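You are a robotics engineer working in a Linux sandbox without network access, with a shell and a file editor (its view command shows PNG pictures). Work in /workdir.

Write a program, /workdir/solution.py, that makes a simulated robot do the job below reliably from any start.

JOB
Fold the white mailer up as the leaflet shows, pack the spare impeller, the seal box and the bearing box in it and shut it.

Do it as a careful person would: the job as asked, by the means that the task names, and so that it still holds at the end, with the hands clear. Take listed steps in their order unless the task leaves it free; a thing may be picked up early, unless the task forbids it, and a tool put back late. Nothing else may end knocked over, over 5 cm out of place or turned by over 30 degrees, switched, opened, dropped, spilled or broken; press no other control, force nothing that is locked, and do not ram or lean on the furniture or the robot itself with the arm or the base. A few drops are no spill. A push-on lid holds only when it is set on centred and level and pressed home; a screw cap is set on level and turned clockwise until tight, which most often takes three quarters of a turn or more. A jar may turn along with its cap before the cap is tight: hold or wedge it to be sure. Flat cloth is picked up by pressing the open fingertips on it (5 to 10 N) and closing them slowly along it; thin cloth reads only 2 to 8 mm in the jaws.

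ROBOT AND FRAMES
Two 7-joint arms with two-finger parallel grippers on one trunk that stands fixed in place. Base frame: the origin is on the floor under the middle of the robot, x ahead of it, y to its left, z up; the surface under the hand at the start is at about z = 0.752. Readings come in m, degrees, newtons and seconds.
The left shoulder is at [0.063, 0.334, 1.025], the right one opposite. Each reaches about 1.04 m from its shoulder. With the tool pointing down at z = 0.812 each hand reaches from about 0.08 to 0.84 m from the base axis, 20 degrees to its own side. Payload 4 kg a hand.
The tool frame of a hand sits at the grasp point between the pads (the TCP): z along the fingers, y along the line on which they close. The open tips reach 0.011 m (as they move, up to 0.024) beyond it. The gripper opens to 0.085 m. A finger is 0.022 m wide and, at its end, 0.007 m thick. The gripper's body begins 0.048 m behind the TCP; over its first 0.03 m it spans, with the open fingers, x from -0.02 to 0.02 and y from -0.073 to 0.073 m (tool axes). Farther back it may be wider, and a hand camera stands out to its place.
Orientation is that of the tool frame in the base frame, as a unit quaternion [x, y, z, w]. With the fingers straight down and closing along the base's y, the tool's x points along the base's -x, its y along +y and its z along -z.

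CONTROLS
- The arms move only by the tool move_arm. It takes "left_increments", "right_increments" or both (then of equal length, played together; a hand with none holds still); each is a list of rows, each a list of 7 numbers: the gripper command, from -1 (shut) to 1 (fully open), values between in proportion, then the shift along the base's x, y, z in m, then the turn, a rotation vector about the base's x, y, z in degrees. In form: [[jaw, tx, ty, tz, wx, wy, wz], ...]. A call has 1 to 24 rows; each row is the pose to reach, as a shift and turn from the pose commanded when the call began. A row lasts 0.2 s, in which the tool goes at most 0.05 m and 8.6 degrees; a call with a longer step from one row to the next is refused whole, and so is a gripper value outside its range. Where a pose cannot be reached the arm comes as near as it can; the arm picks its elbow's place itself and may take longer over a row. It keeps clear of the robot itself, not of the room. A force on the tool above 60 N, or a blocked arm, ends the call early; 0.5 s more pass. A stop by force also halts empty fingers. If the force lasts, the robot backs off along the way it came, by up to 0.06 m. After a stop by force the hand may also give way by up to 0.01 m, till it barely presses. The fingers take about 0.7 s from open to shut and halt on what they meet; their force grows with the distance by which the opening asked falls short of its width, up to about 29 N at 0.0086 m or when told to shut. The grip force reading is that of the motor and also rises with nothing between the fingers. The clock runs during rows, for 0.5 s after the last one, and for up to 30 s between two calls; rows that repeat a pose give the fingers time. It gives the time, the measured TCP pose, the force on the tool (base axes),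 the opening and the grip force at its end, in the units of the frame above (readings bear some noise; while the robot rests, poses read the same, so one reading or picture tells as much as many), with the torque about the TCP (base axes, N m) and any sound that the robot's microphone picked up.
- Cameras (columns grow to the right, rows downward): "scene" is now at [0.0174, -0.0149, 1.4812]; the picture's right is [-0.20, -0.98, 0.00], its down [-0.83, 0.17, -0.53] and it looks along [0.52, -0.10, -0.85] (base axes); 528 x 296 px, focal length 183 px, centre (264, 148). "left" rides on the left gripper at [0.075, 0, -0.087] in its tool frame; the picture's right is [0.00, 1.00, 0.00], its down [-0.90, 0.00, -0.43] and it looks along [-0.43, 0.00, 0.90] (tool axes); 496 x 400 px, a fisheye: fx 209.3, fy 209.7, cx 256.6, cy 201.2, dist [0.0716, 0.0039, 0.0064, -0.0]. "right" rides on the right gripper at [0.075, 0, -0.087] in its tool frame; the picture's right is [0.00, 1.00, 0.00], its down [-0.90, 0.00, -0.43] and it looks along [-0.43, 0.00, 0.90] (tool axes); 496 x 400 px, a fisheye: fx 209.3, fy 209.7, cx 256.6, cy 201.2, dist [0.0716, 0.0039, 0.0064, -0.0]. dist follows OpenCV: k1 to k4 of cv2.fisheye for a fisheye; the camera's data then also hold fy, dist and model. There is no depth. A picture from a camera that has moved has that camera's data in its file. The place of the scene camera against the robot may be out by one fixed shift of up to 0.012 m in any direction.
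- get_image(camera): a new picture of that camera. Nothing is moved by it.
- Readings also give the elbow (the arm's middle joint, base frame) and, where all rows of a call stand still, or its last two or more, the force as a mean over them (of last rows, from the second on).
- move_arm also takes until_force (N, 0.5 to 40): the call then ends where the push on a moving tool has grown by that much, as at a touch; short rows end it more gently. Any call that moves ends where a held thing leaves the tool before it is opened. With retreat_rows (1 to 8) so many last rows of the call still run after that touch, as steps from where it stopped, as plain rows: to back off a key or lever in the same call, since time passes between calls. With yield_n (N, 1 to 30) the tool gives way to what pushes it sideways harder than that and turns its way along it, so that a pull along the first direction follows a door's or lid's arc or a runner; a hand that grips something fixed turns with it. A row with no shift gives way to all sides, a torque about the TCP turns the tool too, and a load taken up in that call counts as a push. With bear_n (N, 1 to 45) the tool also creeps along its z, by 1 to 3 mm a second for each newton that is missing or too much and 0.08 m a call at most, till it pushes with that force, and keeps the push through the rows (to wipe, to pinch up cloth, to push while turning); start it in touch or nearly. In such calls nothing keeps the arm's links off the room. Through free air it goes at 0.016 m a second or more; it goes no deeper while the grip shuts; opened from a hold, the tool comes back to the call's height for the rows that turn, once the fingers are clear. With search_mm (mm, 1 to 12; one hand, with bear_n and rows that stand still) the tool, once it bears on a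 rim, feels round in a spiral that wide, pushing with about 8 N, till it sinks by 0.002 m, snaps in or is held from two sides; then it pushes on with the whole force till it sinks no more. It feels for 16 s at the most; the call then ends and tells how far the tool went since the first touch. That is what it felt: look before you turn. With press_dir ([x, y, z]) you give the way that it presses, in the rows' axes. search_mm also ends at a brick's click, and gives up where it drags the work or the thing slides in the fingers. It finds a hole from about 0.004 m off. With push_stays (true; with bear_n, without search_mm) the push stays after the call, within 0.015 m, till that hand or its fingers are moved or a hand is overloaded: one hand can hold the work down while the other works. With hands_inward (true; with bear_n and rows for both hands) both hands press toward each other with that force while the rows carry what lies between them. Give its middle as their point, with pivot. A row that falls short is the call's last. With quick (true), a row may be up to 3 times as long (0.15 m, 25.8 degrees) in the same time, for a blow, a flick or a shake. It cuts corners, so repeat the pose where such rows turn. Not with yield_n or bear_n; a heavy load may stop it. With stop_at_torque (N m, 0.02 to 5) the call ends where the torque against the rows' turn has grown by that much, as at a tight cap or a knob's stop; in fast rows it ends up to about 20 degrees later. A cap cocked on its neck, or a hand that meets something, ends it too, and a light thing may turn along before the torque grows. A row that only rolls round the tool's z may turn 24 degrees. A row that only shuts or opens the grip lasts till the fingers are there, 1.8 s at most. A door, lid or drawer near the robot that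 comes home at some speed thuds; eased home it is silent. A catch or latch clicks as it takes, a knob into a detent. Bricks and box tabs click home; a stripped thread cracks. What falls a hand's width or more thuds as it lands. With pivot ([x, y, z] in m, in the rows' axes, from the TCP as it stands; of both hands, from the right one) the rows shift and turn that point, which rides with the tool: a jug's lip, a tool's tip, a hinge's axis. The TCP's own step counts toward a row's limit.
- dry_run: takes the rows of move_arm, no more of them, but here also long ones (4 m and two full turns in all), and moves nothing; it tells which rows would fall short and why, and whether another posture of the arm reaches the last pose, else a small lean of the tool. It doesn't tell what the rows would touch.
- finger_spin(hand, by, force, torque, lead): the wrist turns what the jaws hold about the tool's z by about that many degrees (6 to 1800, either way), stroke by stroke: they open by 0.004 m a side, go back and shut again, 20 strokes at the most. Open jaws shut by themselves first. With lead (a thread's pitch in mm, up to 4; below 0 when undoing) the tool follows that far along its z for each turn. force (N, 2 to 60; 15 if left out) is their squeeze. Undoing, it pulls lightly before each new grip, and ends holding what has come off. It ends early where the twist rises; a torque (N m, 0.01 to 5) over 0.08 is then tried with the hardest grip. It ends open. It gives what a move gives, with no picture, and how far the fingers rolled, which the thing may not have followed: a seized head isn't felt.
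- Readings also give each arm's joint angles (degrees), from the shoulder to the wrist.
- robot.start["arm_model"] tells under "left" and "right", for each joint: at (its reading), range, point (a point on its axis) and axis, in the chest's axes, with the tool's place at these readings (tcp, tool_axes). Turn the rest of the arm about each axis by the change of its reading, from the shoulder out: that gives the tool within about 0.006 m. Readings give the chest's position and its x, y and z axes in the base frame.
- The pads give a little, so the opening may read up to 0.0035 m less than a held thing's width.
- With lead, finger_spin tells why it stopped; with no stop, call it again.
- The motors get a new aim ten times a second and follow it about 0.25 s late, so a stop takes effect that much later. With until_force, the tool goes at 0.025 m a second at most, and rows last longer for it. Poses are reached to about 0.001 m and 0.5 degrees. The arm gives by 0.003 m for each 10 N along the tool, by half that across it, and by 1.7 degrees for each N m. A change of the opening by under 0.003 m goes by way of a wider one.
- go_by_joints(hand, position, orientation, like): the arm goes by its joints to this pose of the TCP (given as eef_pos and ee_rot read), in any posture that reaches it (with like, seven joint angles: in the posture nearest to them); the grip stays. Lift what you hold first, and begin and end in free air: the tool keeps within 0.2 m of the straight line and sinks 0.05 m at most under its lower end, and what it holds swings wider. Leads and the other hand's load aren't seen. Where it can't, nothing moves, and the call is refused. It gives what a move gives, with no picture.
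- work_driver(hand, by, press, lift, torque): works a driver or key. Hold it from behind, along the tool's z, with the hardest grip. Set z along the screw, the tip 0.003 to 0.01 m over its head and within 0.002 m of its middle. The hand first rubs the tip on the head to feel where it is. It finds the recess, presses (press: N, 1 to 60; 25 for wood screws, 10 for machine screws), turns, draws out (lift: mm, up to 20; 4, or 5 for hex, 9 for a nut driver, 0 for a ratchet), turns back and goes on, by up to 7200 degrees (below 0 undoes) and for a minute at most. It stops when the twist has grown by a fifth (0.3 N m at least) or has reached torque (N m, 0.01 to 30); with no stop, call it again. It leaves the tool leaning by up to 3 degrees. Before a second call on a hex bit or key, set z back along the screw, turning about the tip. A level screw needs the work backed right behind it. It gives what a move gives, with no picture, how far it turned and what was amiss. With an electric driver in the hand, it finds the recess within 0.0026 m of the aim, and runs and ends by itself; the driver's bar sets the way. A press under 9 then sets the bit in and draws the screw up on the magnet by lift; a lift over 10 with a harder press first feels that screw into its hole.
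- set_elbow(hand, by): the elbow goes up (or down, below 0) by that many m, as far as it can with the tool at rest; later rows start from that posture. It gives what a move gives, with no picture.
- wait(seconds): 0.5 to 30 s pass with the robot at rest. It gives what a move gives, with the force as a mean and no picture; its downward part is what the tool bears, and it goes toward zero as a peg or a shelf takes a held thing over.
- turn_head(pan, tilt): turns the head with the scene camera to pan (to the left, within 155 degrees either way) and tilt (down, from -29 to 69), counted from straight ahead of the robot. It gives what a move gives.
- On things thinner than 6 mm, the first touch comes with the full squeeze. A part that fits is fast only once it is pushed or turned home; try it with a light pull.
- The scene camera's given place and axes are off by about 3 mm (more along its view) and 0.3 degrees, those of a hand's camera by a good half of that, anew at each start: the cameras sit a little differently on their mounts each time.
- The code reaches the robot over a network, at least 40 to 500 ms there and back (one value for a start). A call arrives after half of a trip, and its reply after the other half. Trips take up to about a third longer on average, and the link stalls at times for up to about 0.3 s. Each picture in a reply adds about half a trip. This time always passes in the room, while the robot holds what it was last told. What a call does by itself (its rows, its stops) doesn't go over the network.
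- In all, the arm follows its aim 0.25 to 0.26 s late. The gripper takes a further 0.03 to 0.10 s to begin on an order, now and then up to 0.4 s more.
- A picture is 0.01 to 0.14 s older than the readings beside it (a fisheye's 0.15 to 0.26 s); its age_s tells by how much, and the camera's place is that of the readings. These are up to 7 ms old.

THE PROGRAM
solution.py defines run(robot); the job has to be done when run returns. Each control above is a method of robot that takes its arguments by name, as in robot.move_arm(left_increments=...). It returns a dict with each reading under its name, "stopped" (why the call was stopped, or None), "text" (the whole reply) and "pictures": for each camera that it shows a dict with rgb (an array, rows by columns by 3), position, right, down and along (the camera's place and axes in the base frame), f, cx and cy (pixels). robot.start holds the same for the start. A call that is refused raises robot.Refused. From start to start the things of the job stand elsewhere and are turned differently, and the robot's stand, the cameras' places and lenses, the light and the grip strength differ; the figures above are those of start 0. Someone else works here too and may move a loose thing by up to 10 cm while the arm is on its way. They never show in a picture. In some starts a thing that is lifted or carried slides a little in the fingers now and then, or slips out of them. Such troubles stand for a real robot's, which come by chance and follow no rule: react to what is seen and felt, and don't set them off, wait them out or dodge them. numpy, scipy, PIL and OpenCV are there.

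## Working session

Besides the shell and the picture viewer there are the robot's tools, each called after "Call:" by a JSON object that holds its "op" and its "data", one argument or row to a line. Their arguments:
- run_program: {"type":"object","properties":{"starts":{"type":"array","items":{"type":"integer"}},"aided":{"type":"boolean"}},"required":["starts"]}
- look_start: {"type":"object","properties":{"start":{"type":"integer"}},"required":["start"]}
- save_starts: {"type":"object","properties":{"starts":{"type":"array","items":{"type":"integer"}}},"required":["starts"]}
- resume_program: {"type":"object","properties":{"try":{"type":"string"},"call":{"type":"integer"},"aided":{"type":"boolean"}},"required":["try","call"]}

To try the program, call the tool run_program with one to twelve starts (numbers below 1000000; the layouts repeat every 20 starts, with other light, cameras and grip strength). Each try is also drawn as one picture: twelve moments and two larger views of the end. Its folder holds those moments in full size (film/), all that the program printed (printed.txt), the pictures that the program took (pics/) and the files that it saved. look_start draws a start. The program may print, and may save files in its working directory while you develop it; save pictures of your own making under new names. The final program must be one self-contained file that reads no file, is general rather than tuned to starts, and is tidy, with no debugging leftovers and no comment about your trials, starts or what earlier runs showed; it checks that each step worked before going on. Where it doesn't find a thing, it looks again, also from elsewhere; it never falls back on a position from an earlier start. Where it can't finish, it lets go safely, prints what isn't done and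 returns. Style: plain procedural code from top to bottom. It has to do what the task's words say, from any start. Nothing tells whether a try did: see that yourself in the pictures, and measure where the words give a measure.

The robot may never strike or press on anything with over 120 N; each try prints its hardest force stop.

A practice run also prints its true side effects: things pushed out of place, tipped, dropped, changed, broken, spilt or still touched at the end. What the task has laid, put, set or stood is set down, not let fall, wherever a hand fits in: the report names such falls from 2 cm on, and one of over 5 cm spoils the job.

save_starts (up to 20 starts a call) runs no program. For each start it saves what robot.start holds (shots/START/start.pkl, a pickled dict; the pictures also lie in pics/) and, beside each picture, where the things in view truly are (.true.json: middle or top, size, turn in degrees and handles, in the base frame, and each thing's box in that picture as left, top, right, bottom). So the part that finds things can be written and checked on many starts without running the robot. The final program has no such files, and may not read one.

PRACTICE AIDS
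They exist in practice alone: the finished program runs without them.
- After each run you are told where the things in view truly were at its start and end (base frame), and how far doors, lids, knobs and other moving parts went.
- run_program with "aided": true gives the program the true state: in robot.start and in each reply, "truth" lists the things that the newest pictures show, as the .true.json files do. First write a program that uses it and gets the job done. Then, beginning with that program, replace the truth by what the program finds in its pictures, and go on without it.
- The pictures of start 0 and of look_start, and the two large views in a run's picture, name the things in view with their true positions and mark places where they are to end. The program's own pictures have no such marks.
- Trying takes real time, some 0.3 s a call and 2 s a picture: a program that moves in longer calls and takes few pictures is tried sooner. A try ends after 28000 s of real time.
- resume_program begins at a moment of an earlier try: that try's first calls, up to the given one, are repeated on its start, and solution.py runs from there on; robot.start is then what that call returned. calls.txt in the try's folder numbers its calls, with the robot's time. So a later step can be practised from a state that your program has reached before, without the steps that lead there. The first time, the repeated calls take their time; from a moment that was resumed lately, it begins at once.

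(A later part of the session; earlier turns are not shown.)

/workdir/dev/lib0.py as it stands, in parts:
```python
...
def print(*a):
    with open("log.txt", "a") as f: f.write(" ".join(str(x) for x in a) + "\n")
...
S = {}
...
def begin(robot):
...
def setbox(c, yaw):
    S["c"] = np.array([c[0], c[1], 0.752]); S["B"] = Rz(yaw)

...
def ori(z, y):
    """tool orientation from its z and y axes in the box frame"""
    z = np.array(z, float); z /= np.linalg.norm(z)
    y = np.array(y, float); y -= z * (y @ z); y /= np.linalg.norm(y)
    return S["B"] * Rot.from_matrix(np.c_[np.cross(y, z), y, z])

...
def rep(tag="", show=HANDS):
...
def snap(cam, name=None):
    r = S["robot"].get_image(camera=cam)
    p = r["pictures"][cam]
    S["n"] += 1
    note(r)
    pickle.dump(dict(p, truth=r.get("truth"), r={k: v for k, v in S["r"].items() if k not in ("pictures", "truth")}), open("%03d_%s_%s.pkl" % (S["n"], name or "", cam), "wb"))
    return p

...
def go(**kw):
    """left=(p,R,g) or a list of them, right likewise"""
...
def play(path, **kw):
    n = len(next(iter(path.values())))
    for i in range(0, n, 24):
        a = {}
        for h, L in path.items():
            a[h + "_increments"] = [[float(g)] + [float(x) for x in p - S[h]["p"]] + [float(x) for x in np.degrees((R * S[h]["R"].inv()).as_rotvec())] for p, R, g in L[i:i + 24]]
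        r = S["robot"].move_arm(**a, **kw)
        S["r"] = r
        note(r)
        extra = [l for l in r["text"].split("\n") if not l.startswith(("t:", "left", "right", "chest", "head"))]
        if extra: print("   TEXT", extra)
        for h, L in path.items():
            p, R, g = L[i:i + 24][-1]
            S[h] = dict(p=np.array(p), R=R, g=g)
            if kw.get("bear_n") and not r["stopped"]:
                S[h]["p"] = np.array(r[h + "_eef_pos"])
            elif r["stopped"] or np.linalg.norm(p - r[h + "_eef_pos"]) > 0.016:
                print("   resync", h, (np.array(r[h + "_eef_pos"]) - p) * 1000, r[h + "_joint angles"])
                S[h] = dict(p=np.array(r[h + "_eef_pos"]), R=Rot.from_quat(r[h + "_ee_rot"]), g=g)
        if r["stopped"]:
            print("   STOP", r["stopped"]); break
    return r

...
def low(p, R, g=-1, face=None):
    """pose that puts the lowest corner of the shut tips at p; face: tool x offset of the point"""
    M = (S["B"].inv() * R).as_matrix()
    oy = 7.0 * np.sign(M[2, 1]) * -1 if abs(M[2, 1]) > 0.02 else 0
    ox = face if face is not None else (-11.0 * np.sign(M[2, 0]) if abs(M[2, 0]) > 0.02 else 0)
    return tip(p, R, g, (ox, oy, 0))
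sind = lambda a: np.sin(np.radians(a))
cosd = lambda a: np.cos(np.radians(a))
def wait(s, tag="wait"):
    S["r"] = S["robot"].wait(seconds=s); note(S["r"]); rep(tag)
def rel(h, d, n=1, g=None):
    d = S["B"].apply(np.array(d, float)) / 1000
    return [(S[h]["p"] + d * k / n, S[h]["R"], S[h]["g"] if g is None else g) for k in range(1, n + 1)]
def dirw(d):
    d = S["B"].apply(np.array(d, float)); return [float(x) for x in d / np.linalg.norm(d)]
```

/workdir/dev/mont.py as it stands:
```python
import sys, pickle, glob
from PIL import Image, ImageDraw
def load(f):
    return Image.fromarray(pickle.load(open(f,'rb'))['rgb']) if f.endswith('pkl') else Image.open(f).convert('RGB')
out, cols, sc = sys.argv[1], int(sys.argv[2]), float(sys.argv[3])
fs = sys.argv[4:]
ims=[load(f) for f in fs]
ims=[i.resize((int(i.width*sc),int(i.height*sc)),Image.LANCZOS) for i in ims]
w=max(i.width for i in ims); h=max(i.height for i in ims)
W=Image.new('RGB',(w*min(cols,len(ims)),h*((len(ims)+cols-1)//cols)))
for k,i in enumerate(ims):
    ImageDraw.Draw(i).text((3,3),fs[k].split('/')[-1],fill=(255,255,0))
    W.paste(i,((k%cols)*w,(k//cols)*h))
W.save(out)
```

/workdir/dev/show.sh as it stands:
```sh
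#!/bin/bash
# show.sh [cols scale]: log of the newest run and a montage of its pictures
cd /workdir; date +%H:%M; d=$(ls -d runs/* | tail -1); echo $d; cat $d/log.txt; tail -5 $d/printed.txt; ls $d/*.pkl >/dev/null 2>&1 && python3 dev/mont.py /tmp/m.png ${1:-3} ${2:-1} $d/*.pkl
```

Call:
{"op": "run_program", "data": {
  "starts": [0],
  "aided": true
}}

```text
start 0: the program ran to its end; ended at 12 s after 8 calls; force stops 0; side effects: kit mailer is still touched; picture: runs/008_start0/film.png
truly, at the start (base frame, m): white mailer middle [0.416, -0.087, 0.753], turned -97.0 degrees; spare impeller middle [0.565, 0.207, 0.76], turned -132.0 degrees; white mailer inside top [0.42, -0.088, 0.755], turned -97.0 degrees; seal box middle [0.512, -0.355, 0.76], turned 89.0 degrees; bearing box middle [0.373, -0.45, 0.76], turned 63.0 degrees; white mailer left front ear middle [0.342, 0.035, 0.753], turned to -0.0 degrees (shut 90.0, open 0.0); white mailer left outer wall middle [0.431, 0.043, 0.753], turned to -0.0 degrees (shut 90.0, open 0.0); white mailer left wall top middle [0.435, 0.084, 0.753], turned to 0.0 degrees (shut 90.0, open 0.0); white mailer left inner wall middle [0.44, 0.123, 0.753], turned to 0.0 degrees (shut 90.0, open 0.0); white mailer front wall middle [0.328, -0.077, 0.753], turned to -0.0 degrees (shut 90.0, open 0.0); white mailer right inner wall middle [0.392, -0.297, 0.753], turned to 0.0 degrees (shut 90.0, open 0.0); white mailer left back ear middle [0.516, 0.015, 0.753], turned to 0.0 degrees (shut 90.0, open 0.0); white mailer right wall top middle [0.396, -0.258, 0.753], turned to 0.0 degrees (shut 90.0, open 0.0); white mailer right outer wall middle [0.401, -0.217, 0.753], turned to -0.0 degrees (shut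 90.0, open 0.0); white mailer right back ear middle [0.49, -0.209, 0.753], turned to 0.0 degrees (shut 90.0, open 0.0); white mailer back wall middle [0.504, -0.097, 0.753], turned to -0.0 degrees (shut 90.0, open 0.0)
truly, at the end (base frame, m): white mailer middle [0.416, -0.087, 0.753], turned -97.0 degrees; spare impeller middle [0.565, 0.207, 0.76], turned -132.0 degrees; white mailer inside top [0.42, -0.087, 0.755], turned -97.0 degrees; seal box middle [0.512, -0.355, 0.76], turned 89.0 degrees; bearing box middle [0.373, -0.45, 0.76], turned 63.0 degrees; white mailer back wall middle [0.505, -0.097, 0.753], turned to 0.0 degrees (shut 90.0, open 0.0); white mailer right back ear middle [0.49, -0.209, 0.754], turned to 0.0 degrees (shut 90.0, open 0.0); white mailer right outer wall middle [0.401, -0.217, 0.753], turned to 0.0 degrees (shut 90.0, open 0.0); white mailer front wall middle [0.328, -0.076, 0.754], turned to 0.0 degrees (shut 90.0, open 0.0); white mailer left front ear middle [0.343, 0.036, 0.754], turned to 0.0 degrees (shut 90.0, open 0.0); white mailer right wall top middle [0.396, -0.257, 0.754], turned to -0.0 degrees (shut 90.0, open 0.0); white mailer right front ear middle [0.316, -0.188, 0.754], turned to 0.0 degrees (shut 90.0, open 0.0); white mailer lid middle [0.592, -0.108, 0.754], turned to -0.0 degrees (shut 90.0, open 0.0); white mailer left back ear middle [0.517, 0.015, 0.754], turned to 0.0 degrees (shut 90.0, open 0.0); white mailer right lid wing middle [0.577, -0.217, 0.754], turned to 0.0 degrees (shut 90.0, open 0.0); white mailer left outer wall middle [0.432, 0.043, 0.754], turned to 0.3 degrees (shut 90.0, open 0.0)
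truly, parts that move: white mailer left front ear turns from 90 (shut) to 0 (open) degrees: -0 at the start, -0 to -0 on the way, 0 at the end; white mailer left outer wall turns from 90 (shut) to 0 (open) degrees: -0 at the start, -0 to 0.3 on the way, 0.3 at the end; white mailer left wall top turns from 90 (shut) to 0 (open) degrees: 0 at the start, 0 to 0 on the way, 0 at the end; white mailer left inner wall turns from 90 (shut) to 0 (open) degrees: 0 at the start, 0 to 0 on the way, 0 at the end; white mailer front wall turns from 90 (shut) to 0 (open) degrees: -0 at the start, -0 to -0 on the way, 0 at the end; white mailer right inner wall turns from 90 (shut) to 0 (open) degrees: 0 at the start, 0 to 0 on the way, 0 at the end; white mailer left back ear turns from 90 (shut) to 0 (open) degrees: 0 at the start, 0 to 0 on the way, 0 at the end; white mailer right wall top turns from 90 (shut) to 0 (open) degrees: 0 at the start, 0 to 0 on the way, -0 at the end
```

```bash
/workdir/dev/show.sh 3 1
```

```text
16:41
runs/008_start0
near      L(-35.6,-140.5,7.1)F(-0.9,-0.9,-0.1) R(18.6,34.4,11.3)F(0.2,1.4,-0.1) | (0,0,1) y-97 t0 
press     L(-35.7,-140.5,7.9)F(0.2,1.0,0.7) R(19.8,35.0,4.9)F(6.3,-3.5,26.6) | (0,0,1) y-97 t0 
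left      L(-35.6,-139.3,-0.3)F(0.7,-2.3,2.5) R(19.8,35.0,4.9)F(5.2,-2.3,27.2) | (0,0,1) y-97 t0 
bear      L(-35.8,-137.3,-0.1)F(-1.2,-8.4,4.6) R(19.8,35.1,4.9)F(6.0,-2.9,26.1) | (0,0,1) y-97 t0 
lift      L(-35.4,-104.9,51.9)F(0.2,0.0,0.4) R(19.6,35.5,4.9)F(5.2,-2.4,26.2) | (0,0,1) y-97 t0 
off       L(-35.5,-144.5,60.3)F(-0.1,0.3,0.8) R(19.6,35.5,4.9)F(5.3,-2.6,25.8) | (0,0,1) y-97 t0 
```

```bash
cd /workdir/dev && cat > e3.py <<'EOF'
def run(robot):
    begin(robot)
    setbox([.416,-.087], -96.6)
    RR = ori([-sind(40),0,-cosd(40)], [-1,0,0])
    RL = ori([0,0,-1], [-1,0,0])
    U=-35
    go(right=low([0,35,60],RR), left=low([U,-130,60],RL,face=-11))
    snap("scene")
    go(right=low([0,35,8],RR), left=low([U,-129,6],RL,face=-11)); rep("near")
    go(right=low([0,35,-13],RR), v=0.005); rep("press")
    L=("left",)
    for N,step,n in ((8,5,1),(14,2.5,2),(14,1.25,4)):
        print(N,step)
        go(left=[low([U,-131,20],RL,face=-11),low([U,-131,2],RL,face=-11)])
        go(left=low([U,-128,-2.5],RL,face=-11), hold=2); rep("left",L)
        r=play({"left":rel("left",[0,0,0],4)}, bear_n=N, press_dir=dirw([0,1,0])); rep("bear",L)
        for k in range(8):
            play({"left":rel("left",[0,0,step*n],n)}, bear_n=N, press_dir=dirw([0,1,0])); rep("lift",L)
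            if k and S["B"].inv().apply(S["r"]["left_ft_force"])[1]>-1.5: break
        go(left=rel("left",[0,-40,10])); rep("off",L)
        if S["T"]["front wall"]["now"]>9: break
EOF
cat lib0.py e3.py > ../solution.py
```

```text
(no output)
```

Call:
{"op": "run_program", "data": {
  "starts": [0],
  "aided": true
}}

```text
start 0: the program ran to its end; ended at 40 s after 31 calls; force stops 0; side effects: kit mailer is still touched; picture: runs/009_start0/film.png
truly, at the start (base frame, m): white mailer middle [0.416, -0.087, 0.753], turned -97.0 degrees; spare impeller middle [0.565, 0.207, 0.76], turned -132.0 degrees; white mailer inside top [0.42, -0.088, 0.755], turned -97.0 degrees; seal box middle [0.512, -0.355, 0.76], turned 89.0 degrees; bearing box middle [0.373, -0.45, 0.76], turned 63.0 degrees; white mailer left front ear middle [0.342, 0.035, 0.753], turned to -0.0 degrees (shut 90.0, open 0.0); white mailer left outer wall middle [0.431, 0.043, 0.753], turned to -0.0 degrees (shut 90.0, open 0.0); white mailer left wall top middle [0.435, 0.084, 0.753], turned to 0.0 degrees (shut 90.0, open 0.0); white mailer left inner wall middle [0.44, 0.123, 0.753], turned to 0.0 degrees (shut 90.0, open 0.0); white mailer front wall middle [0.328, -0.077, 0.753], turned to -0.0 degrees (shut 90.0, open 0.0); white mailer right inner wall middle [0.392, -0.297, 0.753], turned to 0.0 degrees (shut 90.0, open 0.0); white mailer left back ear middle [0.516, 0.015, 0.753], turned to 0.0 degrees (shut 90.0, open 0.0); white mailer right wall top middle [0.396, -0.258, 0.753], turned to 0.0 degrees (shut 90.0, open 0.0); white mailer right outer wall middle [0.401, -0.217, 0.753], turned to -0.0 degrees (shut 90.0, open 0.0); white mailer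 right back ear middle [0.49, -0.209, 0.753], turned to 0.0 degrees (shut 90.0, open 0.0); white mailer back wall middle [0.504, -0.097, 0.753], turned to -0.0 degrees (shut 90.0, open 0.0)
truly, at the end (base frame, m): white mailer middle [0.417, -0.087, 0.753], turned -97.0 degrees; spare impeller middle [0.565, 0.207, 0.76], turned -132.0 degrees; white mailer inside top [0.421, -0.087, 0.755], turned -97.0 degrees; seal box middle [0.512, -0.355, 0.76], turned 89.0 degrees; bearing box middle [0.373, -0.45, 0.76], turned 63.0 degrees; white mailer back wall middle [0.505, -0.097, 0.753], turned to 0.0 degrees (shut 90.0, open 0.0); white mailer front wall middle [0.329, -0.076, 0.757], turned to 5.4 degrees (shut 90.0, open 0.0); white mailer left front ear middle [0.344, 0.036, 0.757], turned to 0.0 degrees (shut 90.0, open 0.0); white mailer right back ear middle [0.49, -0.209, 0.754], turned to 0.0 degrees (shut 90.0, open 0.0); white mailer right outer wall middle [0.401, -0.217, 0.754], turned to 0.0 degrees (shut 90.0, open 0.0); white mailer left back ear middle [0.518, 0.015, 0.754], turned to 0.0 degrees (shut 90.0, open 0.0); white mailer lid middle [0.592, -0.108, 0.754], turned to -0.0 degrees (shut 90.0, open 0.0); white mailer left outer wall middle [0.433, 0.043, 0.754], turned to 0.0 degrees (shut 90.0, open 0.0); white mailer right front ear middle [0.316, -0.188, 0.757], turned to 0.0 degrees (shut 90.0, open 0.0); white mailer right wall top middle [0.396, -0.257, 0.754], turned to -0.0 degrees (shut 90.0, open 0.0); white mailer right lid wing middle [0.578, -0.217, 0.754], turned to 0.0 degrees (shut 90.0, open 0.0)
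truly, parts that move: white mailer left front ear turns from 90 (shut) to 0 (open) degrees: -0 at the start, -0 to -0 on the way, 0 at the end; white mailer left outer wall turns from 90 (shut) to 0 (open) degrees: -0 at the start, -0 to -0 on the way, 0 at the end; white mailer left wall top turns from 90 (shut) to 0 (open) degrees: 0 at the start, 0 to 0 on the way, 0 at the end; white mailer left inner wall turns from 90 (shut) to 0 (open) degrees: 0 at the start, 0 to 0 on the way, 0 at the end; white mailer front wall turns from 90 (shut) to 0 (open) degrees: -0 at the start, -0 to 28.5 on the way, 5.4 at the end; white mailer right inner wall turns from 90 (shut) to 0 (open) degrees: 0 at the start, 0 to 0 on the way, 0 at the end; white mailer left back ear turns from 90 (shut) to 0 (open) degrees: 0 at the start, 0 to 0 on the way, 0 at the end; white mailer right wall top turns from 90 (shut) to 0 (open) degrees: 0 at the start, 0 to 0 on the way, -0 at the end
```

```bash
/workdir/dev/show.sh 3 1; cat /workdir/runs/009*/calls.txt | tr '\n' ';'
```

```text
16:43
runs/009_start0
near      L(-35.5,-139.8,7.5)F(-0.8,-0.8,0.0) R(-5.7,34.0,12.6)F(0.5,0.1,-0.3) | (0,0,1) y-97 t0 
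press     L(-35.8,-139.7,8.2)F(-1.0,-0.4,-0.5) R(-6.7,35.2,5.1)F(3.5,-4.1,29.9) | (0,0,1) y-97 t0 
8 5
left      L(-34.5,-139.4,-0.2)F(-0.9,-3.0,4.6) | (0,0,1) y-97 t0 
bear      L(-34.4,-137.5,0.2)F(0.8,-7.1,6.2) | (0,0,1) y-97 t0 
lift      L(-34.3,-137.6,1.9)F(1.0,-5.4,-1.3) | (0,0,1) y-97 t0 fw=2
lift      L(-34.6,-137.0,6.4)F(0.8,-7.2,-1.4) | (0,0,1) y-97 t0 fw=5
lift      L(-34.8,-136.4,10.7)F(1.1,-6.0,-1.0) | (0,0,1) y-97 t0 fw=8
lift      L(-35.0,-136.0,15.8)F(1.5,-5.5,-1.0) | (0,0,1) y-97 t0 fw=12
lift      L(-34.7,-130.4,22.8)F(-0.7,0.5,-0.2) | (0,0,1) y-97 t0 
off       L(-33.3,-169.6,32.0)F(-0.1,-0.0,0.8) | (0,0,1) y-97 t0 
14 2.5
left      L(-33.8,-142.1,-0.2)F(-1.6,-3.8,6.2) | (0,0,1) y-97 t0 
bear      L(-33.1,-137.3,-0.1)F(1.0,-13.1,9.2) | (0,0,1) y-97 t0 
lift      L(-33.2,-137.2,-0.0)F(2.3,-9.6,1.2) | (0,0,1) y-97 t0 
lift      L(-33.7,-136.8,4.5)F(0.9,-12.4,0.2) | (0,0,1) y-97 t0 fw=3
lift      L(-33.7,-136.1,9.2)F(1.5,-12.3,-1.2) | (0,0,1) y-97 t0 fw=7
lift      L(-33.5,-135.3,13.8)F(-0.2,-13.4,0.3) | (-0,1,1) y-97 t0 fw=11
lift      L(-33.7,-134.0,19.5)F(1.1,-12.6,-1.4) | (-0,1,1) y-97 t0 fw=15
lift      L(-34.0,-132.4,25.0)F(0.2,-11.4,0.3) | (-0,1,1) y-97 t0 fw=19
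lift      L(-34.0,-130.2,30.1)F(0.9,-10.1,1.2) | (-0,1,1) y-97 t0 fw=24
lift      L(-34.2,-127.5,35.8)F(-0.2,-10.8,2.4) | (-0,1,1) y-97 t0 fw=28
off       L(-34.9,-158.5,45.7)F(0.6,-0.4,-0.6) | (-0,1,1) y-97 t0 fw=8
14 1.25
left      L(-35.6,-134.7,2.7)F(-2.2,-5.5,11.1) | (-0,1,1) y-97 t0 
bear      L(-34.9,-130.8,2.9)F(-2.3,-11.5,14.0) | (-0,1,1) y-97 t0 
lift      L(-34.9,-130.7,3.0)F(1.2,-11.9,4.0) | (-0,1,1) y-97 t0 
lift      L(-35.6,-120.7,8.0)F(0.2,-0.5,0.9) | (-0,1,1) y-97 t0 fw=4
off       L(-36.6,-161.7,16.4)F(-0.8,-0.3,0.5) | (-0,1,1) y-97 t0 fw=5
1 2.4 s move_arm;2 2.7 s get_image;3 4.1 s move_arm;4 5.9 s move_arm;5 7.2 s move_arm;6 8.6 s move_arm;7 10.2 s move_arm;8 11.2 s move_arm;9 12.2 s move_arm;10 13.2 s move_arm;11 14.2 s move_arm;12 15.2 s move_arm;13 16.2 s move_arm;14 17.4 s move_arm;15 18.8 s move_arm;16 20.4 s move_arm;17 21.6 s move_arm;18 22.8 s move_arm;19 24.0 s move_arm;20 25.2 s move_arm;21 26.4 s move_arm;22 27.6 s move_arm;23 28.8 s move_arm;24 30.0 s move_arm;25 31.0 s move_arm;26 32.2 s move_arm;27 33.7 s move_arm;28 35.3 s move_arm;29 36.9 s move_arm;30 38.5 s move_arm;31 39.5 s move_arm;
```

```bash
cd /workdir/dev && cat > e3.py <<'EOF'
def run(robot):
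    begin(robot)
    setbox([.416,-.087], -96.6)
    RR = ori([-sind(45),0,-cosd(45)], [-1,0,0])
    RL = ori([0,0,-1], [-1,0,0])
    U=-35
    go(right=low([10,35,60],RR), left=low([U,-130,60],RL,face=-11))
    snap("scene")
    go(right=low([10,35,8],RR), left=low([U,-129,6],RL,face=-11)); rep("near")
    go(right=low([10,35,-14],RR), v=0.005); rep("press")
    L=("left",)
    go(left=low([U,-128,-2],RL,face=-11), hold=2); rep("left")
    r=play({"left":rel("left",[0,0,0],4)}, bear_n=15, press_dir=dirw([0,1,0])); rep("bear")
    p,R,g=S["left"]["p"],S["left"]["R"],-1
    play({"left":[(p+S["B"].apply([0,74.6*(1-cosd(t)),74.6*sind(t)])/1000,R,g) for t in np.arange(3,46,3)]}, bear_n=15, press_dir=dirw([0,1,0])); rep("lift")
    go(left=rel("left",[0,-40,10])); rep("off")
    wait(3)
    RL = ori([sind(25),sind(10),-cosd(25)], [-1,0,0])
    U=-60
    def at(th, r=58):
        return low([U, -51.4-r*cosd(th)-1.5*sind(th), 1.5+r*sind(th)], RL, face=-11)
    th0=S["T"]["front wall"]["now"]
    if th0<15: return
    go(left=[low([U,-150,40],RL,face=-11),low([U,-140,20],RL,face=-11)]); rep("under")
    go(left=[low([U,-115,22],RL,face=-11)]+[at(t) for t in (30,45,60)]); wait(1)
    go(left=[at(t) for t in (75,90)]); wait(1)
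    go(left=[at(t) for t in (75,60,45,35)]); wait(1,"rel")
    RL = ori([sind(25),0,-cosd(25)], [-1,0,0])
    for th in (105,120,135,150):
        go(left=[at(t) for t in np.arange(45,th+1,15)]); wait(1,"th %d"%th)
        if th==120: snap("right"); snap("scene")
        go(left=[at(t) for t in (120,90,75,60,45) if t<th], hold=2); rep("released")
        wait(5)
    wait(25)
    snap("scene"); snap("right")
EOF
cat lib0.py e3.py > ../solution.py
```

```text
(no output)
```

Call:
{"op": "run_program", "data": {
  "starts": [0],
  "aided": true
}}

```text
start 0: the program ran to its end; ended at 104 s after 37 calls; force stops 1, the hardest at 60 N; side effects: kit mailer is still touched; picture: runs/010_start0/film.png
truly, at the start (base frame, m): white mailer middle [0.416, -0.087, 0.753], turned -97.0 degrees; spare impeller middle [0.565, 0.207, 0.76], turned -132.0 degrees; white mailer inside top [0.42, -0.088, 0.755], turned -97.0 degrees; seal box middle [0.512, -0.355, 0.76], turned 89.0 degrees; bearing box middle [0.373, -0.45, 0.76], turned 63.0 degrees; white mailer left front ear middle [0.342, 0.035, 0.753], turned to -0.0 degrees (shut 90.0, open 0.0); white mailer left outer wall middle [0.431, 0.043, 0.753], turned to -0.0 degrees (shut 90.0, open 0.0); white mailer left wall top middle [0.435, 0.084, 0.753], turned to 0.0 degrees (shut 90.0, open 0.0); white mailer left inner wall middle [0.44, 0.123, 0.753], turned to 0.0 degrees (shut 90.0, open 0.0); white mailer front wall middle [0.328, -0.077, 0.753], turned to -0.0 degrees (shut 90.0, open 0.0); white mailer right inner wall middle [0.392, -0.297, 0.753], turned to 0.0 degrees (shut 90.0, open 0.0); white mailer left back ear middle [0.516, 0.015, 0.753], turned to 0.0 degrees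 (shut 90.0, open 0.0); white mailer right wall top middle [0.396, -0.258, 0.753], turned to 0.0 degrees (shut 90.0, open 0.0); white mailer right outer wall middle [0.401, -0.217, 0.753], turned to -0.0 degrees (shut 90.0, open 0.0); white mailer right back ear middle [0.49, -0.209, 0.753], turned to 0.0 degrees (shut 90.0, open 0.0); white mailer back wall middle [0.504, -0.097, 0.753], turned to -0.0 degrees (shut 90.0, open 0.0)
truly, at the end (base frame, m): white mailer middle [0.448, -0.091, 0.753], turned -106.0 degrees; spare impeller middle [0.565, 0.207, 0.76], turned -132.0 degrees; white mailer inside top [0.452, -0.092, 0.755], turned -106.0 degrees; seal box middle [0.512, -0.355, 0.76], turned 89.0 degrees; bearing box middle [0.373, -0.45, 0.76], turned 63.0 degrees; white mailer back wall middle [0.534, -0.115, 0.754], turned to 0.0 degrees (shut 90.0, open 0.0); white mailer front wall middle [0.366, -0.069, 0.769], turned to 25.1 degrees (shut 90.0, open 0.0); white mailer left front ear middle [0.397, 0.04, 0.769], turned to -0.0 degrees (shut 90.0, open 0.0); white mailer right outer wall middle [0.413, -0.218, 0.753], turned to 0.0 degrees (shut 90.0, open 0.0); white mailer right back ear middle [0.502, -0.223, 0.754], turned to 0.2 degrees (shut 90.0, open 0.0); white mailer right front ear middle [0.337, -0.178, 0.769], turned to 0.0 degrees (shut 90.0, open 0.0); white mailer right wall top middle [0.402, -0.257, 0.753], turned to 0.0 degrees (shut 90.0, open 0.0); white mailer left outer wall middle [0.483, 0.035, 0.754], turned to 0.0 degrees (shut 90.0, open 0.0); white mailer left back ear middle [0.562, -0.006, 0.754], turned to 0.3 degrees (shut 90.0, open 0.0); white mailer lid middle [0.618, -0.139, 0.754], turned to -0.0 degrees (shut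 90.0, open 0.0); white mailer right lid wing middle [0.588, -0.244, 0.754], turned to 0.1 degrees (shut 90.0, open 0.0)
truly, parts that move: white mailer left front ear turns from 90 (shut) to 0 (open) degrees: -0 at the start, -0 to -0 on the way, -0 at the end; white mailer left outer wall turns from 90 (shut) to 0 (open) degrees: -0 at the start, -0 to 0.1 on the way, 0 at the end; white mailer left wall top turns from 90 (shut) to 0 (open) degrees: 0 at the start, 0 to 0 on the way, -0 at the end; white mailer left inner wall turns from 90 (shut) to 0 (open) degrees: 0 at the start, 0 to 0 on the way, 0 at the end; white mailer front wall turns from 90 (shut) to 0 (open) degrees: -0 at the start, -0 to 53.3 on the way, 25.1 at the end; white mailer right inner wall turns from 90 (shut) to 0 (open) degrees: 0 at the start, 0 to 0 on the way, 0 at the end; white mailer left back ear turns from 90 (shut) to 0 (open) degrees: 0 at the start, 0 to 0.3 on the way, 0.3 at the end; white mailer right wall top turns from 90 (shut) to 0 (open) degrees: 0 at the start, -0.1 to 0 on the way, 0 at the end
```

```bash
/workdir/dev/show.sh 3 1
```

```text
16:46
runs/010_start0
near      L(-35.9,-140.0,7.8)F(-0.6,-0.8,-0.1) R(5.1,34.5,12.8)F(0.3,1.4,0.2) | (0,0,1) y-97 t0 
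press     L(-35.9,-140.3,7.9)F(0.7,-0.5,-0.1) R(5.2,35.7,6.1)F(7.0,-1.4,35.5) | (0,0,1) y-97 t0 
left      L(-36.8,-139.1,-0.1)F(-0.5,0.2,-0.5) R(5.2,35.7,6.1)F(7.1,-2.0,36.4) | (0,0,1) y-97 t0 
bear      L(-36.2,-137.3,0.1)F(-0.4,-15.4,6.1) R(5.1,35.7,6.1)F(7.8,-1.8,34.7) | (0,0,1) y-97 t0 
lift      L(-37.0,-115.3,53.6)F(-1.1,-10.5,6.5) R(4.9,36.2,6.1)F(5.9,-1.5,35.4) | (0,0,1) y-97 t0 fw=45
off       L(-35.4,-148.3,60.7)F(-0.5,0.0,-0.8) R(4.9,36.2,6.1)F(5.1,-0.0,34.7) | (0,0,1) y-97 t0 fw=18
wait      L(-35.4,-148.9,60.3)F(-0.3,-0.4,-0.5) R(4.8,36.1,6.1)F(6.5,-2.1,34.7) | (0,0,1) y-97 t0 fw=18
under     L(-53.1,-144.8,18.7)F(0.3,-0.2,0.3) R(4.8,36.1,6.1)F(6.6,-1.2,35.0) | (0,0,1) y-97 t0 fw=18
   TEXT ['stops so far: 1, the hardest at 60 N', 'stopped in row 2 (right hand): the force on the tool passed its limit at 60 N (the readings are from after the stop); the commanded pose is now the measured one']
   resync left [-38.5   4.4 -32.1] [34.5, 33.9, -16.1, 137.2, 14.3, -14.1, 128.5]
   STOP stopped in row 2 (right hand): the force on the tool passed its limit at 60 N (the readings are from after the stop); the commanded pose is now the measured one
wait      L(-53.9,-132.6,20.5)F(-0.1,-0.7,-0.2) R(4.5,36.1,6.6)F(0.1,-0.3,2.4) | (-0,3,1) y-98 t0 fw=19
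   TEXT ['stops so far: 1, the hardest at 60 N']
wait      L(-54.8,-68.1,58.0)F(-1.6,-3.6,1.1) R(4.7,37.1,6.8)F(0.5,1.7,3.0) | (0,32,1) y-105 t0 fw=53
   TEXT ['stops so far: 1, the hardest at 60 N']
rel       L(-52.8,-111.1,35.7)F(-0.6,-0.3,-0.1) R(4.7,37.0,6.8)F(0.0,1.3,3.4) | (1,32,1) y-105 t0 fw=25
   TEXT ['stops so far: 1, the hardest at 60 N']
th 105    L(-54.3,-49.5,59.6)F(0.1,0.4,0.2) R(4.8,36.6,6.8)F(0.6,0.4,3.9) | (0,32,1) y-105 t0 fw=25
   TEXT ['stops so far: 1, the hardest at 60 N']
released  L(-54.9,-105.2,44.5)F(-0.3,1.8,-0.2) R(5.1,36.6,6.7)F(1.1,0.7,2.6) | (0,32,1) y-105 t0 fw=25
wait      L(-54.8,-105.2,44.4)F(-0.5,0.6,0.1) R(5.0,36.6,6.7)F(0.3,0.9,3.8) | (0,32,1) y-105 t0 fw=25
   TEXT ['stops so far: 1, the hardest at 60 N']
th 120    L(-53.2,-36.0,53.5)F(-0.4,1.3,-0.1) R(5.0,36.6,6.7)F(1.1,0.0,3.7) | (0,32,1) y-105 t0 fw=25
   TEXT ['stops so far: 1, the hardest at 60 N']
released  L(-53.3,-106.4,45.3)F(0.3,0.2,-0.9) R(5.0,36.6,6.7)F(1.1,0.7,3.4) | (0,32,1) y-105 t0 fw=25
wait      L(-53.3,-106.3,45.2)F(0.4,1.0,0.0) R(5.0,36.5,6.7)F(1.1,0.3,3.9) | (0,32,1) y-105 t0 fw=25
   TEXT ['stops so far: 1, the hardest at 60 N']
th 135    L(-53.4,-23.6,44.2)F(-0.1,0.9,0.4) R(5.0,36.5,6.7)F(-0.3,-0.0,3.2) | (0,32,1) y-105 t0 fw=25
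   TEXT ['stops so far: 1, the hardest at 60 N']
released  L(-53.8,-107.0,44.4)F(-0.7,-0.3,-0.4) R(5.0,36.5,6.7)F(0.4,0.6,2.8) | (0,32,1) y-105 t0 fw=25
wait      L(-53.7,-106.9,44.3)F(0.0,0.5,0.2) R(4.9,36.5,6.7)F(0.4,0.0,3.1) | (0,32,1) y-105 t0 fw=25
   TEXT ['stops so far: 1, the hardest at 60 N']
th 150    L(-52.7,-13.7,32.6)F(1.2,-0.3,-1.1) R(4.9,36.4,6.7)F(0.5,0.8,4.6) | (0,32,1) y-105 t0 fw=25
   TEXT ['stops so far: 1, the hardest at 60 N']
released  L(-55.3,-105.7,44.3)F(-0.6,-0.3,0.2) R(4.9,36.4,6.7)F(0.9,0.4,3.4) | (0,32,1) y-105 t0 fw=25
wait      L(-55.3,-105.7,44.3)F(0.6,0.4,0.2) R(4.9,36.4,6.7)F(0.1,0.7,3.2) | (0,32,1) y-105 t0 fw=25
wait      L(-55.3,-105.7,44.3)F(-0.0,0.4,0.6) R(4.9,36.3,6.7)F(0.5,0.6,4.3) | (0,32,1) y-106 t0 fw=25
```

```bash
cd /workdir/dev && python3 - <<'EOF'
s=open('lib0.py').read()
s=s.replace('''"chest", "head"))]''','''"chest", "head", "stops so far", "stopped"))]
        with open("full.txt", "a") as f: f.write("%.1f %s %s %s %s\\n" % (r["t"], r["left_joint angles"], r["right_joint angles"], r["left_elbow"], r["right_elbow"]))''')
open('lib0.py','w').write(s)
EOF
cat > e4.py <<'EOF'
def run(robot):
    begin(robot)
    setbox([.416,-.087], -96.6)
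    snap("scene")
    go(right=rel("right",[0,0,6]), v=0.003); rep("ease")
    RL = ori([0,0,-1], [-1,0,0])
    U=-60
    def at(th, r=62):
        return low([U, -51.4-r*cosd(th)-1.5*sind(th), 1.5+r*sind(th)], RL, face=-11)
    go(left=[low([U,-135,40],RL,face=-11),low([U,-135,20],RL,face=-11)]); rep("under")
    go(left=low([U,-122,20],RL,face=-11), v=0.005); rep("push")
    go(left=[low([U,-51.4-74.6*cosd(t)+1,74.6*sind(t)-6],RL,face=-11) for t in range(24,61,4)]); wait(1)
    go(left=[at(t) for t in (65,75,90)]); wait(1)
    go(left=[at(t) for t in (75,60,45,35)]); wait(1,"rel")
    for th in (105,120,135,150):
        go(left=[at(t) for t in np.arange(45,th+1,15)]); wait(1,"th %d"%th)
        if th==120: snap("right"); snap("scene")
        go(left=[at(t) for t in (120,90,75,60,45) if t<th], hold=2); rep("released")
        if S["r"]["stopped"]: return
    wait(25)
    snap("scene"); snap("right")
EOF
cat lib0.py e4.py > ../solution.py; head -10 ../runs/010*/calls.txt
```

```text
1 2.3 s move_arm
2 2.6 s get_image
3 4.0 s move_arm
4 5.8 s move_arm
5 7.1 s move_arm
6 8.7 s move_arm
7 12.5 s move_arm
8 13.5 s move_arm
9 17.4 s wait
10 19.4 s move_arm
```

Call:
{"op": "resume_program", "data": {
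  "try": "010_start0",
  "call": 9,
  "aided": true
}}

```text
start 0: the program ran to its end; ended at 85 s after 27 calls; force stops 0; side effects: kit mailer is still touched; kit mailer right front ear is still touched; picture: runs/011_start0/film.png
truly, at the start (base frame, m): white mailer middle [0.416, -0.087, 0.753], turned -97.0 degrees; spare impeller middle [0.565, 0.207, 0.76], turned -132.0 degrees; white mailer inside top [0.42, -0.088, 0.755], turned -97.0 degrees; seal box middle [0.512, -0.355, 0.76], turned 89.0 degrees; bearing box middle [0.373, -0.45, 0.76], turned 63.0 degrees; white mailer left front ear middle [0.342, 0.035, 0.753], turned to -0.0 degrees (shut 90.0, open 0.0); white mailer left outer wall middle [0.431, 0.043, 0.753], turned to -0.0 degrees (shut 90.0, open 0.0); white mailer left wall top middle [0.435, 0.084, 0.753], turned to 0.0 degrees (shut 90.0, open 0.0); white mailer left inner wall middle [0.44, 0.123, 0.753], turned to 0.0 degrees (shut 90.0, open 0.0); white mailer front wall middle [0.328, -0.077, 0.753], turned to -0.0 degrees (shut 90.0, open 0.0); white mailer right inner wall middle [0.392, -0.297, 0.753], turned to 0.0 degrees (shut 90.0, open 0.0); white mailer left back ear middle [0.516, 0.015, 0.753], turned to 0.0 degrees (shut 90.0, open 0.0); white mailer right wall top middle [0.396, -0.258, 0.753], turned to 0.0 degrees (shut 90.0, open 0.0); white mailer right outer wall middle [0.401, -0.217, 0.753], turned to -0.0 degrees (shut 90.0, open 0.0); white mailer right back ear middle [0.49, -0.209, 0.753], turned to 0.0 degrees (shut 90.0, open 0.0); white mailer back wall middle [0.504, -0.097, 0.753], turned to -0.0 degrees (shut 90.0, open 0.0)
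truly, at the end (base frame, m): white mailer middle [0.419, -0.086, 0.753], turned -99.0 degrees; spare impeller middle [0.565, 0.207, 0.76], turned -132.0 degrees; white mailer inside top [0.423, -0.087, 0.755], turned -99.0 degrees; seal box middle [0.512, -0.355, 0.76], turned 89.0 degrees; bearing box middle [0.373, -0.45, 0.76], turned 63.0 degrees; white mailer back wall middle [0.507, -0.1, 0.753], turned to 0.0 degrees (shut 90.0, open 0.0); white mailer front wall middle [0.374, -0.079, 0.79], turned to 98.2 degrees (shut 90.0, open 0.0); white mailer left front ear middle [0.388, 0.033, 0.789], turned to -5.7 degrees (shut 90.0, open 0.0); white mailer right back ear middle [0.489, -0.211, 0.754], turned to 0.2 degrees (shut 90.0, open 0.0); white mailer right outer wall middle [0.399, -0.216, 0.754], turned to 0.1 degrees (shut 90.0, open 0.0); white mailer right front ear middle [0.354, -0.19, 0.789], turned to -5.7 degrees (shut 90.0, open 0.0); white mailer lid middle [0.594, -0.113, 0.754], turned to -0.0 degrees (shut 90.0, open 0.0); white mailer left back ear middle [0.523, 0.012, 0.754], turned to 0.1 degrees (shut 90.0, open 0.0); white mailer left outer wall middle [0.439, 0.043, 0.754], turned to 0.0 degrees (shut 90.0, open 0.0); white mailer right wall top middle [0.393, -0.256, 0.754], turned to -0.1 degrees (shut 90.0, open 0.0); white mailer right lid wing middle [0.576, -0.221, 0.754], turned to 0.1 degrees (shut 90.0, open 0.0)
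truly, parts that move: white mailer left front ear turns from 90 (shut) to 0 (open) degrees: -0 at the start, -21.1 to -0 on the way, -5.7 at the end; white mailer left outer wall turns from 90 (shut) to 0 (open) degrees: -0 at the start, -0 to 0.1 on the way, 0 at the end; white mailer left wall top turns from 90 (shut) to 0 (open) degrees: 0 at the start, 0 to 0.1 on the way, 0.1 at the end; white mailer left inner wall turns from 90 (shut) to 0 (open) degrees: 0 at the start, 0 to 0 on the way, 0 at the end; white mailer front wall turns from 90 (shut) to 0 (open) degrees: -0 at the start, -0 to 144.6 on the way, 98.2 at the end; white mailer right inner wall turns from 90 (shut) to 0 (open) degrees: 0 at the start, 0 to 0 on the way, 0 at the end; white mailer left back ear turns from 90 (shut) to 0 (open) degrees: 0 at the start, 0 to 0.1 on the way, 0.1 at the end; white mailer right wall top turns from 90 (shut) to 0 (open) degrees: 0 at the start, -0.1 to 0 on the way, -0.1 at the end
```

```bash
/workdir/dev/show.sh 2 1; cat $(ls -d /workdir/runs/* | tail -1)/full.txt | cut -c1-120
```

```text
16:49
runs/011_start0
ease      L(-35.7,-148.7,60.9)F(0.4,0.4,0.9) R(4.5,36.0,6.1)F(3.2,0.7,23.8) | (0,0,1) y-97 t0 fw=18
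under     L(-60.2,-147.6,19.3)F(0.2,0.9,0.6) R(4.5,36.0,6.1)F(3.2,-0.0,23.7) | (0,0,1) y-97 t0 fw=18
push      L(-60.2,-134.0,20.2)F(0.0,-0.9,0.0) R(4.5,36.0,6.1)F(3.4,-1.0,24.1) | (0,0,1) y-97 t0 fw=18
wait      L(-60.5,-101.2,60.3)F(0.9,-4.1,2.5) R(4.5,36.1,6.1)F(1.7,-0.9,23.6) | (0,0,1) y-97 t0 fw=59
wait      L(-60.6,-65.0,64.2)F(0.2,-3.2,-0.4) R(4.5,36.1,6.0)F(2.8,-0.7,23.2) | (-0,1,1) y-97 t0 fw=88
rel       L(-61.4,-113.9,37.8)F(-0.2,-0.1,-0.4) R(4.4,36.1,6.1)F(2.6,-0.4,23.5) | (-0,1,1) y-97 t0 fw=47
th 105    L(-60.7,-48.4,61.7)F(0.0,-2.7,1.3) R(4.8,38.3,6.2)F(3.6,3.4,22.3) | (-1,3,1) y-99 t0 fw=99 rfe=-1
released  L(-61.0,-107.9,47.3)F(-0.1,-0.9,0.1) R(4.7,38.4,6.1)F(2.5,2.6,23.5) | (-1,3,1) y-99 t0 fw=98
th 120    L(-60.2,-33.4,55.9)F(1.5,-2.0,1.9) R(4.7,38.4,6.2)F(0.8,2.8,22.4) | (-1,3,1) y-99 t0 fw=115
released  L(-60.9,-108.3,45.5)F(-0.0,0.2,-0.3) R(4.7,38.3,6.1)F(2.4,3.5,23.0) | (-1,3,1) y-99 t0 fw=98
th 135    L(-60.7,-19.9,46.0)F(0.7,-0.1,1.1) R(4.7,38.1,6.2)F(2.5,2.6,22.0) | (-1,3,1) y-99 t0 fw=131
released  L(-62.4,-107.1,46.4)F(0.5,-0.1,0.1) R(4.7,38.0,6.1)F(1.9,2.1,23.4) | (-1,3,1) y-99 t0 fw=98
th 150    L(-60.4,-10.4,35.9)F(-0.2,-5.5,7.0) R(4.6,38.1,6.2)F(1.3,2.3,21.4) | (-1,3,1) y-99 t0 fw=144 lfe=-21 rfe=-21
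released  L(-60.7,-107.1,46.5)F(0.1,-0.4,0.9) R(4.7,38.0,6.1)F(2.0,1.8,23.3) | (-1,3,1) y-99 t0 fw=98 lfe=-6 rfe=-6
wait      L(-60.7,-107.0,46.5)F(-0.1,0.4,0.1) R(4.5,37.8,6.1)F(1.9,1.7,23.3) | (-1,3,1) y-99 t0 fw=98 lfe=-6 rfe=-6
19.2 [53.1, 31.8, -9.2, 107.8, 7.3, 41.2, 120.0] [137.4, -71.2, 120.3, 124.2, 62.4, 10.3, 122.3] [0.1971, 0.1579, 1.3843
20.4 [50.8, 34.9, -8.8, 113.7, 8.9, 31.9, 120.9] [137.5, -71.1, 120.3, 124.2, 62.4, 10.3, 122.3] [0.2161, 0.1452, 1.3703
21.8 [49.1, 35.5, -9.2, 112.0, 9.2, 33.1, 122.2] [137.5, -71.1, 120.3, 124.2, 62.4, 10.3, 122.3] [0.2251, 0.1472, 1.365]
24.7 [45.6, 32.8, -9.8, 105.8, 7.4, 41.9, 127.5] [137.5, -71.1, 120.3, 124.2, 62.4, 10.2, 122.3] [0.2243, 0.1735, 1.3813
27.9 [42.4, 34.9, -10.1, 100.6, 7.9, 45.0, 130.5] [137.5, -71.2, 120.2, 124.1, 62.3, 10.4, 122.3] [0.2393, 0.1717, 1.372
31.3 [47.7, 34.3, -8.4, 109.1, 7.8, 36.8, 125.7] [137.4, -71.2, 120.2, 124.1, 62.4, 10.3, 122.3] [0.2223, 0.157, 1.3732]
34.9 [41.3, 36.1, -10.2, 98.4, 7.7, 46.5, 132.0] [136.8, -72.8, 118.0, 122.8, 61.4, 13.8, 123.3] [0.2466, 0.1697, 1.3669
38.7 [46.9, 33.6, -8.9, 107.8, 7.7, 38.8, 126.4] [137.6, -70.9, 120.5, 124.0, 62.5, 10.0, 122.1] [0.2218, 0.1627, 1.3739
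40.7 [40.1, 38.1, -10.1, 96.1, 8.2, 46.3, 133.0] [137.6, -71.0, 120.5, 124.1, 62.5, 10.0, 122.1] [0.2599, 0.1688, 1.3558
45.5 [46.7, 33.8, -9.2, 107.9, 8.1, 38.5, 126.0] [137.6, -71.0, 120.4, 124.0, 62.4, 10.2, 122.2] [0.2241, 0.1616, 1.3751
47.7 [39.9, 39.9, -8.9, 94.5, 7.6, 46.0, 134.6] [137.5, -71.0, 120.5, 124.0, 62.5, 10.0, 122.2] [0.2697, 0.1582, 1.3458]
51.8 [46.0, 33.7, -9.8, 108.0, 8.6, 38.7, 125.8] [137.5, -71.1, 120.3, 124.0, 62.4, 10.2, 122.2] [0.2258, 0.1658, 1.3747
54.1 [38.9, 41.5, -9.8, 93.4, 8.6, 45.8, 134.6] [137.5, -71.1, 120.4, 124.0, 62.5, 10.0, 122.2] [0.2798, 0.1617, 1.3426]
58.1 [46.5, 33.8, -9.4, 107.7, 8.1, 38.8, 126.0] [137.5, -71.1, 120.3, 124.0, 62.4, 10.2, 122.2] [0.2238, 0.1659, 1.3732
```

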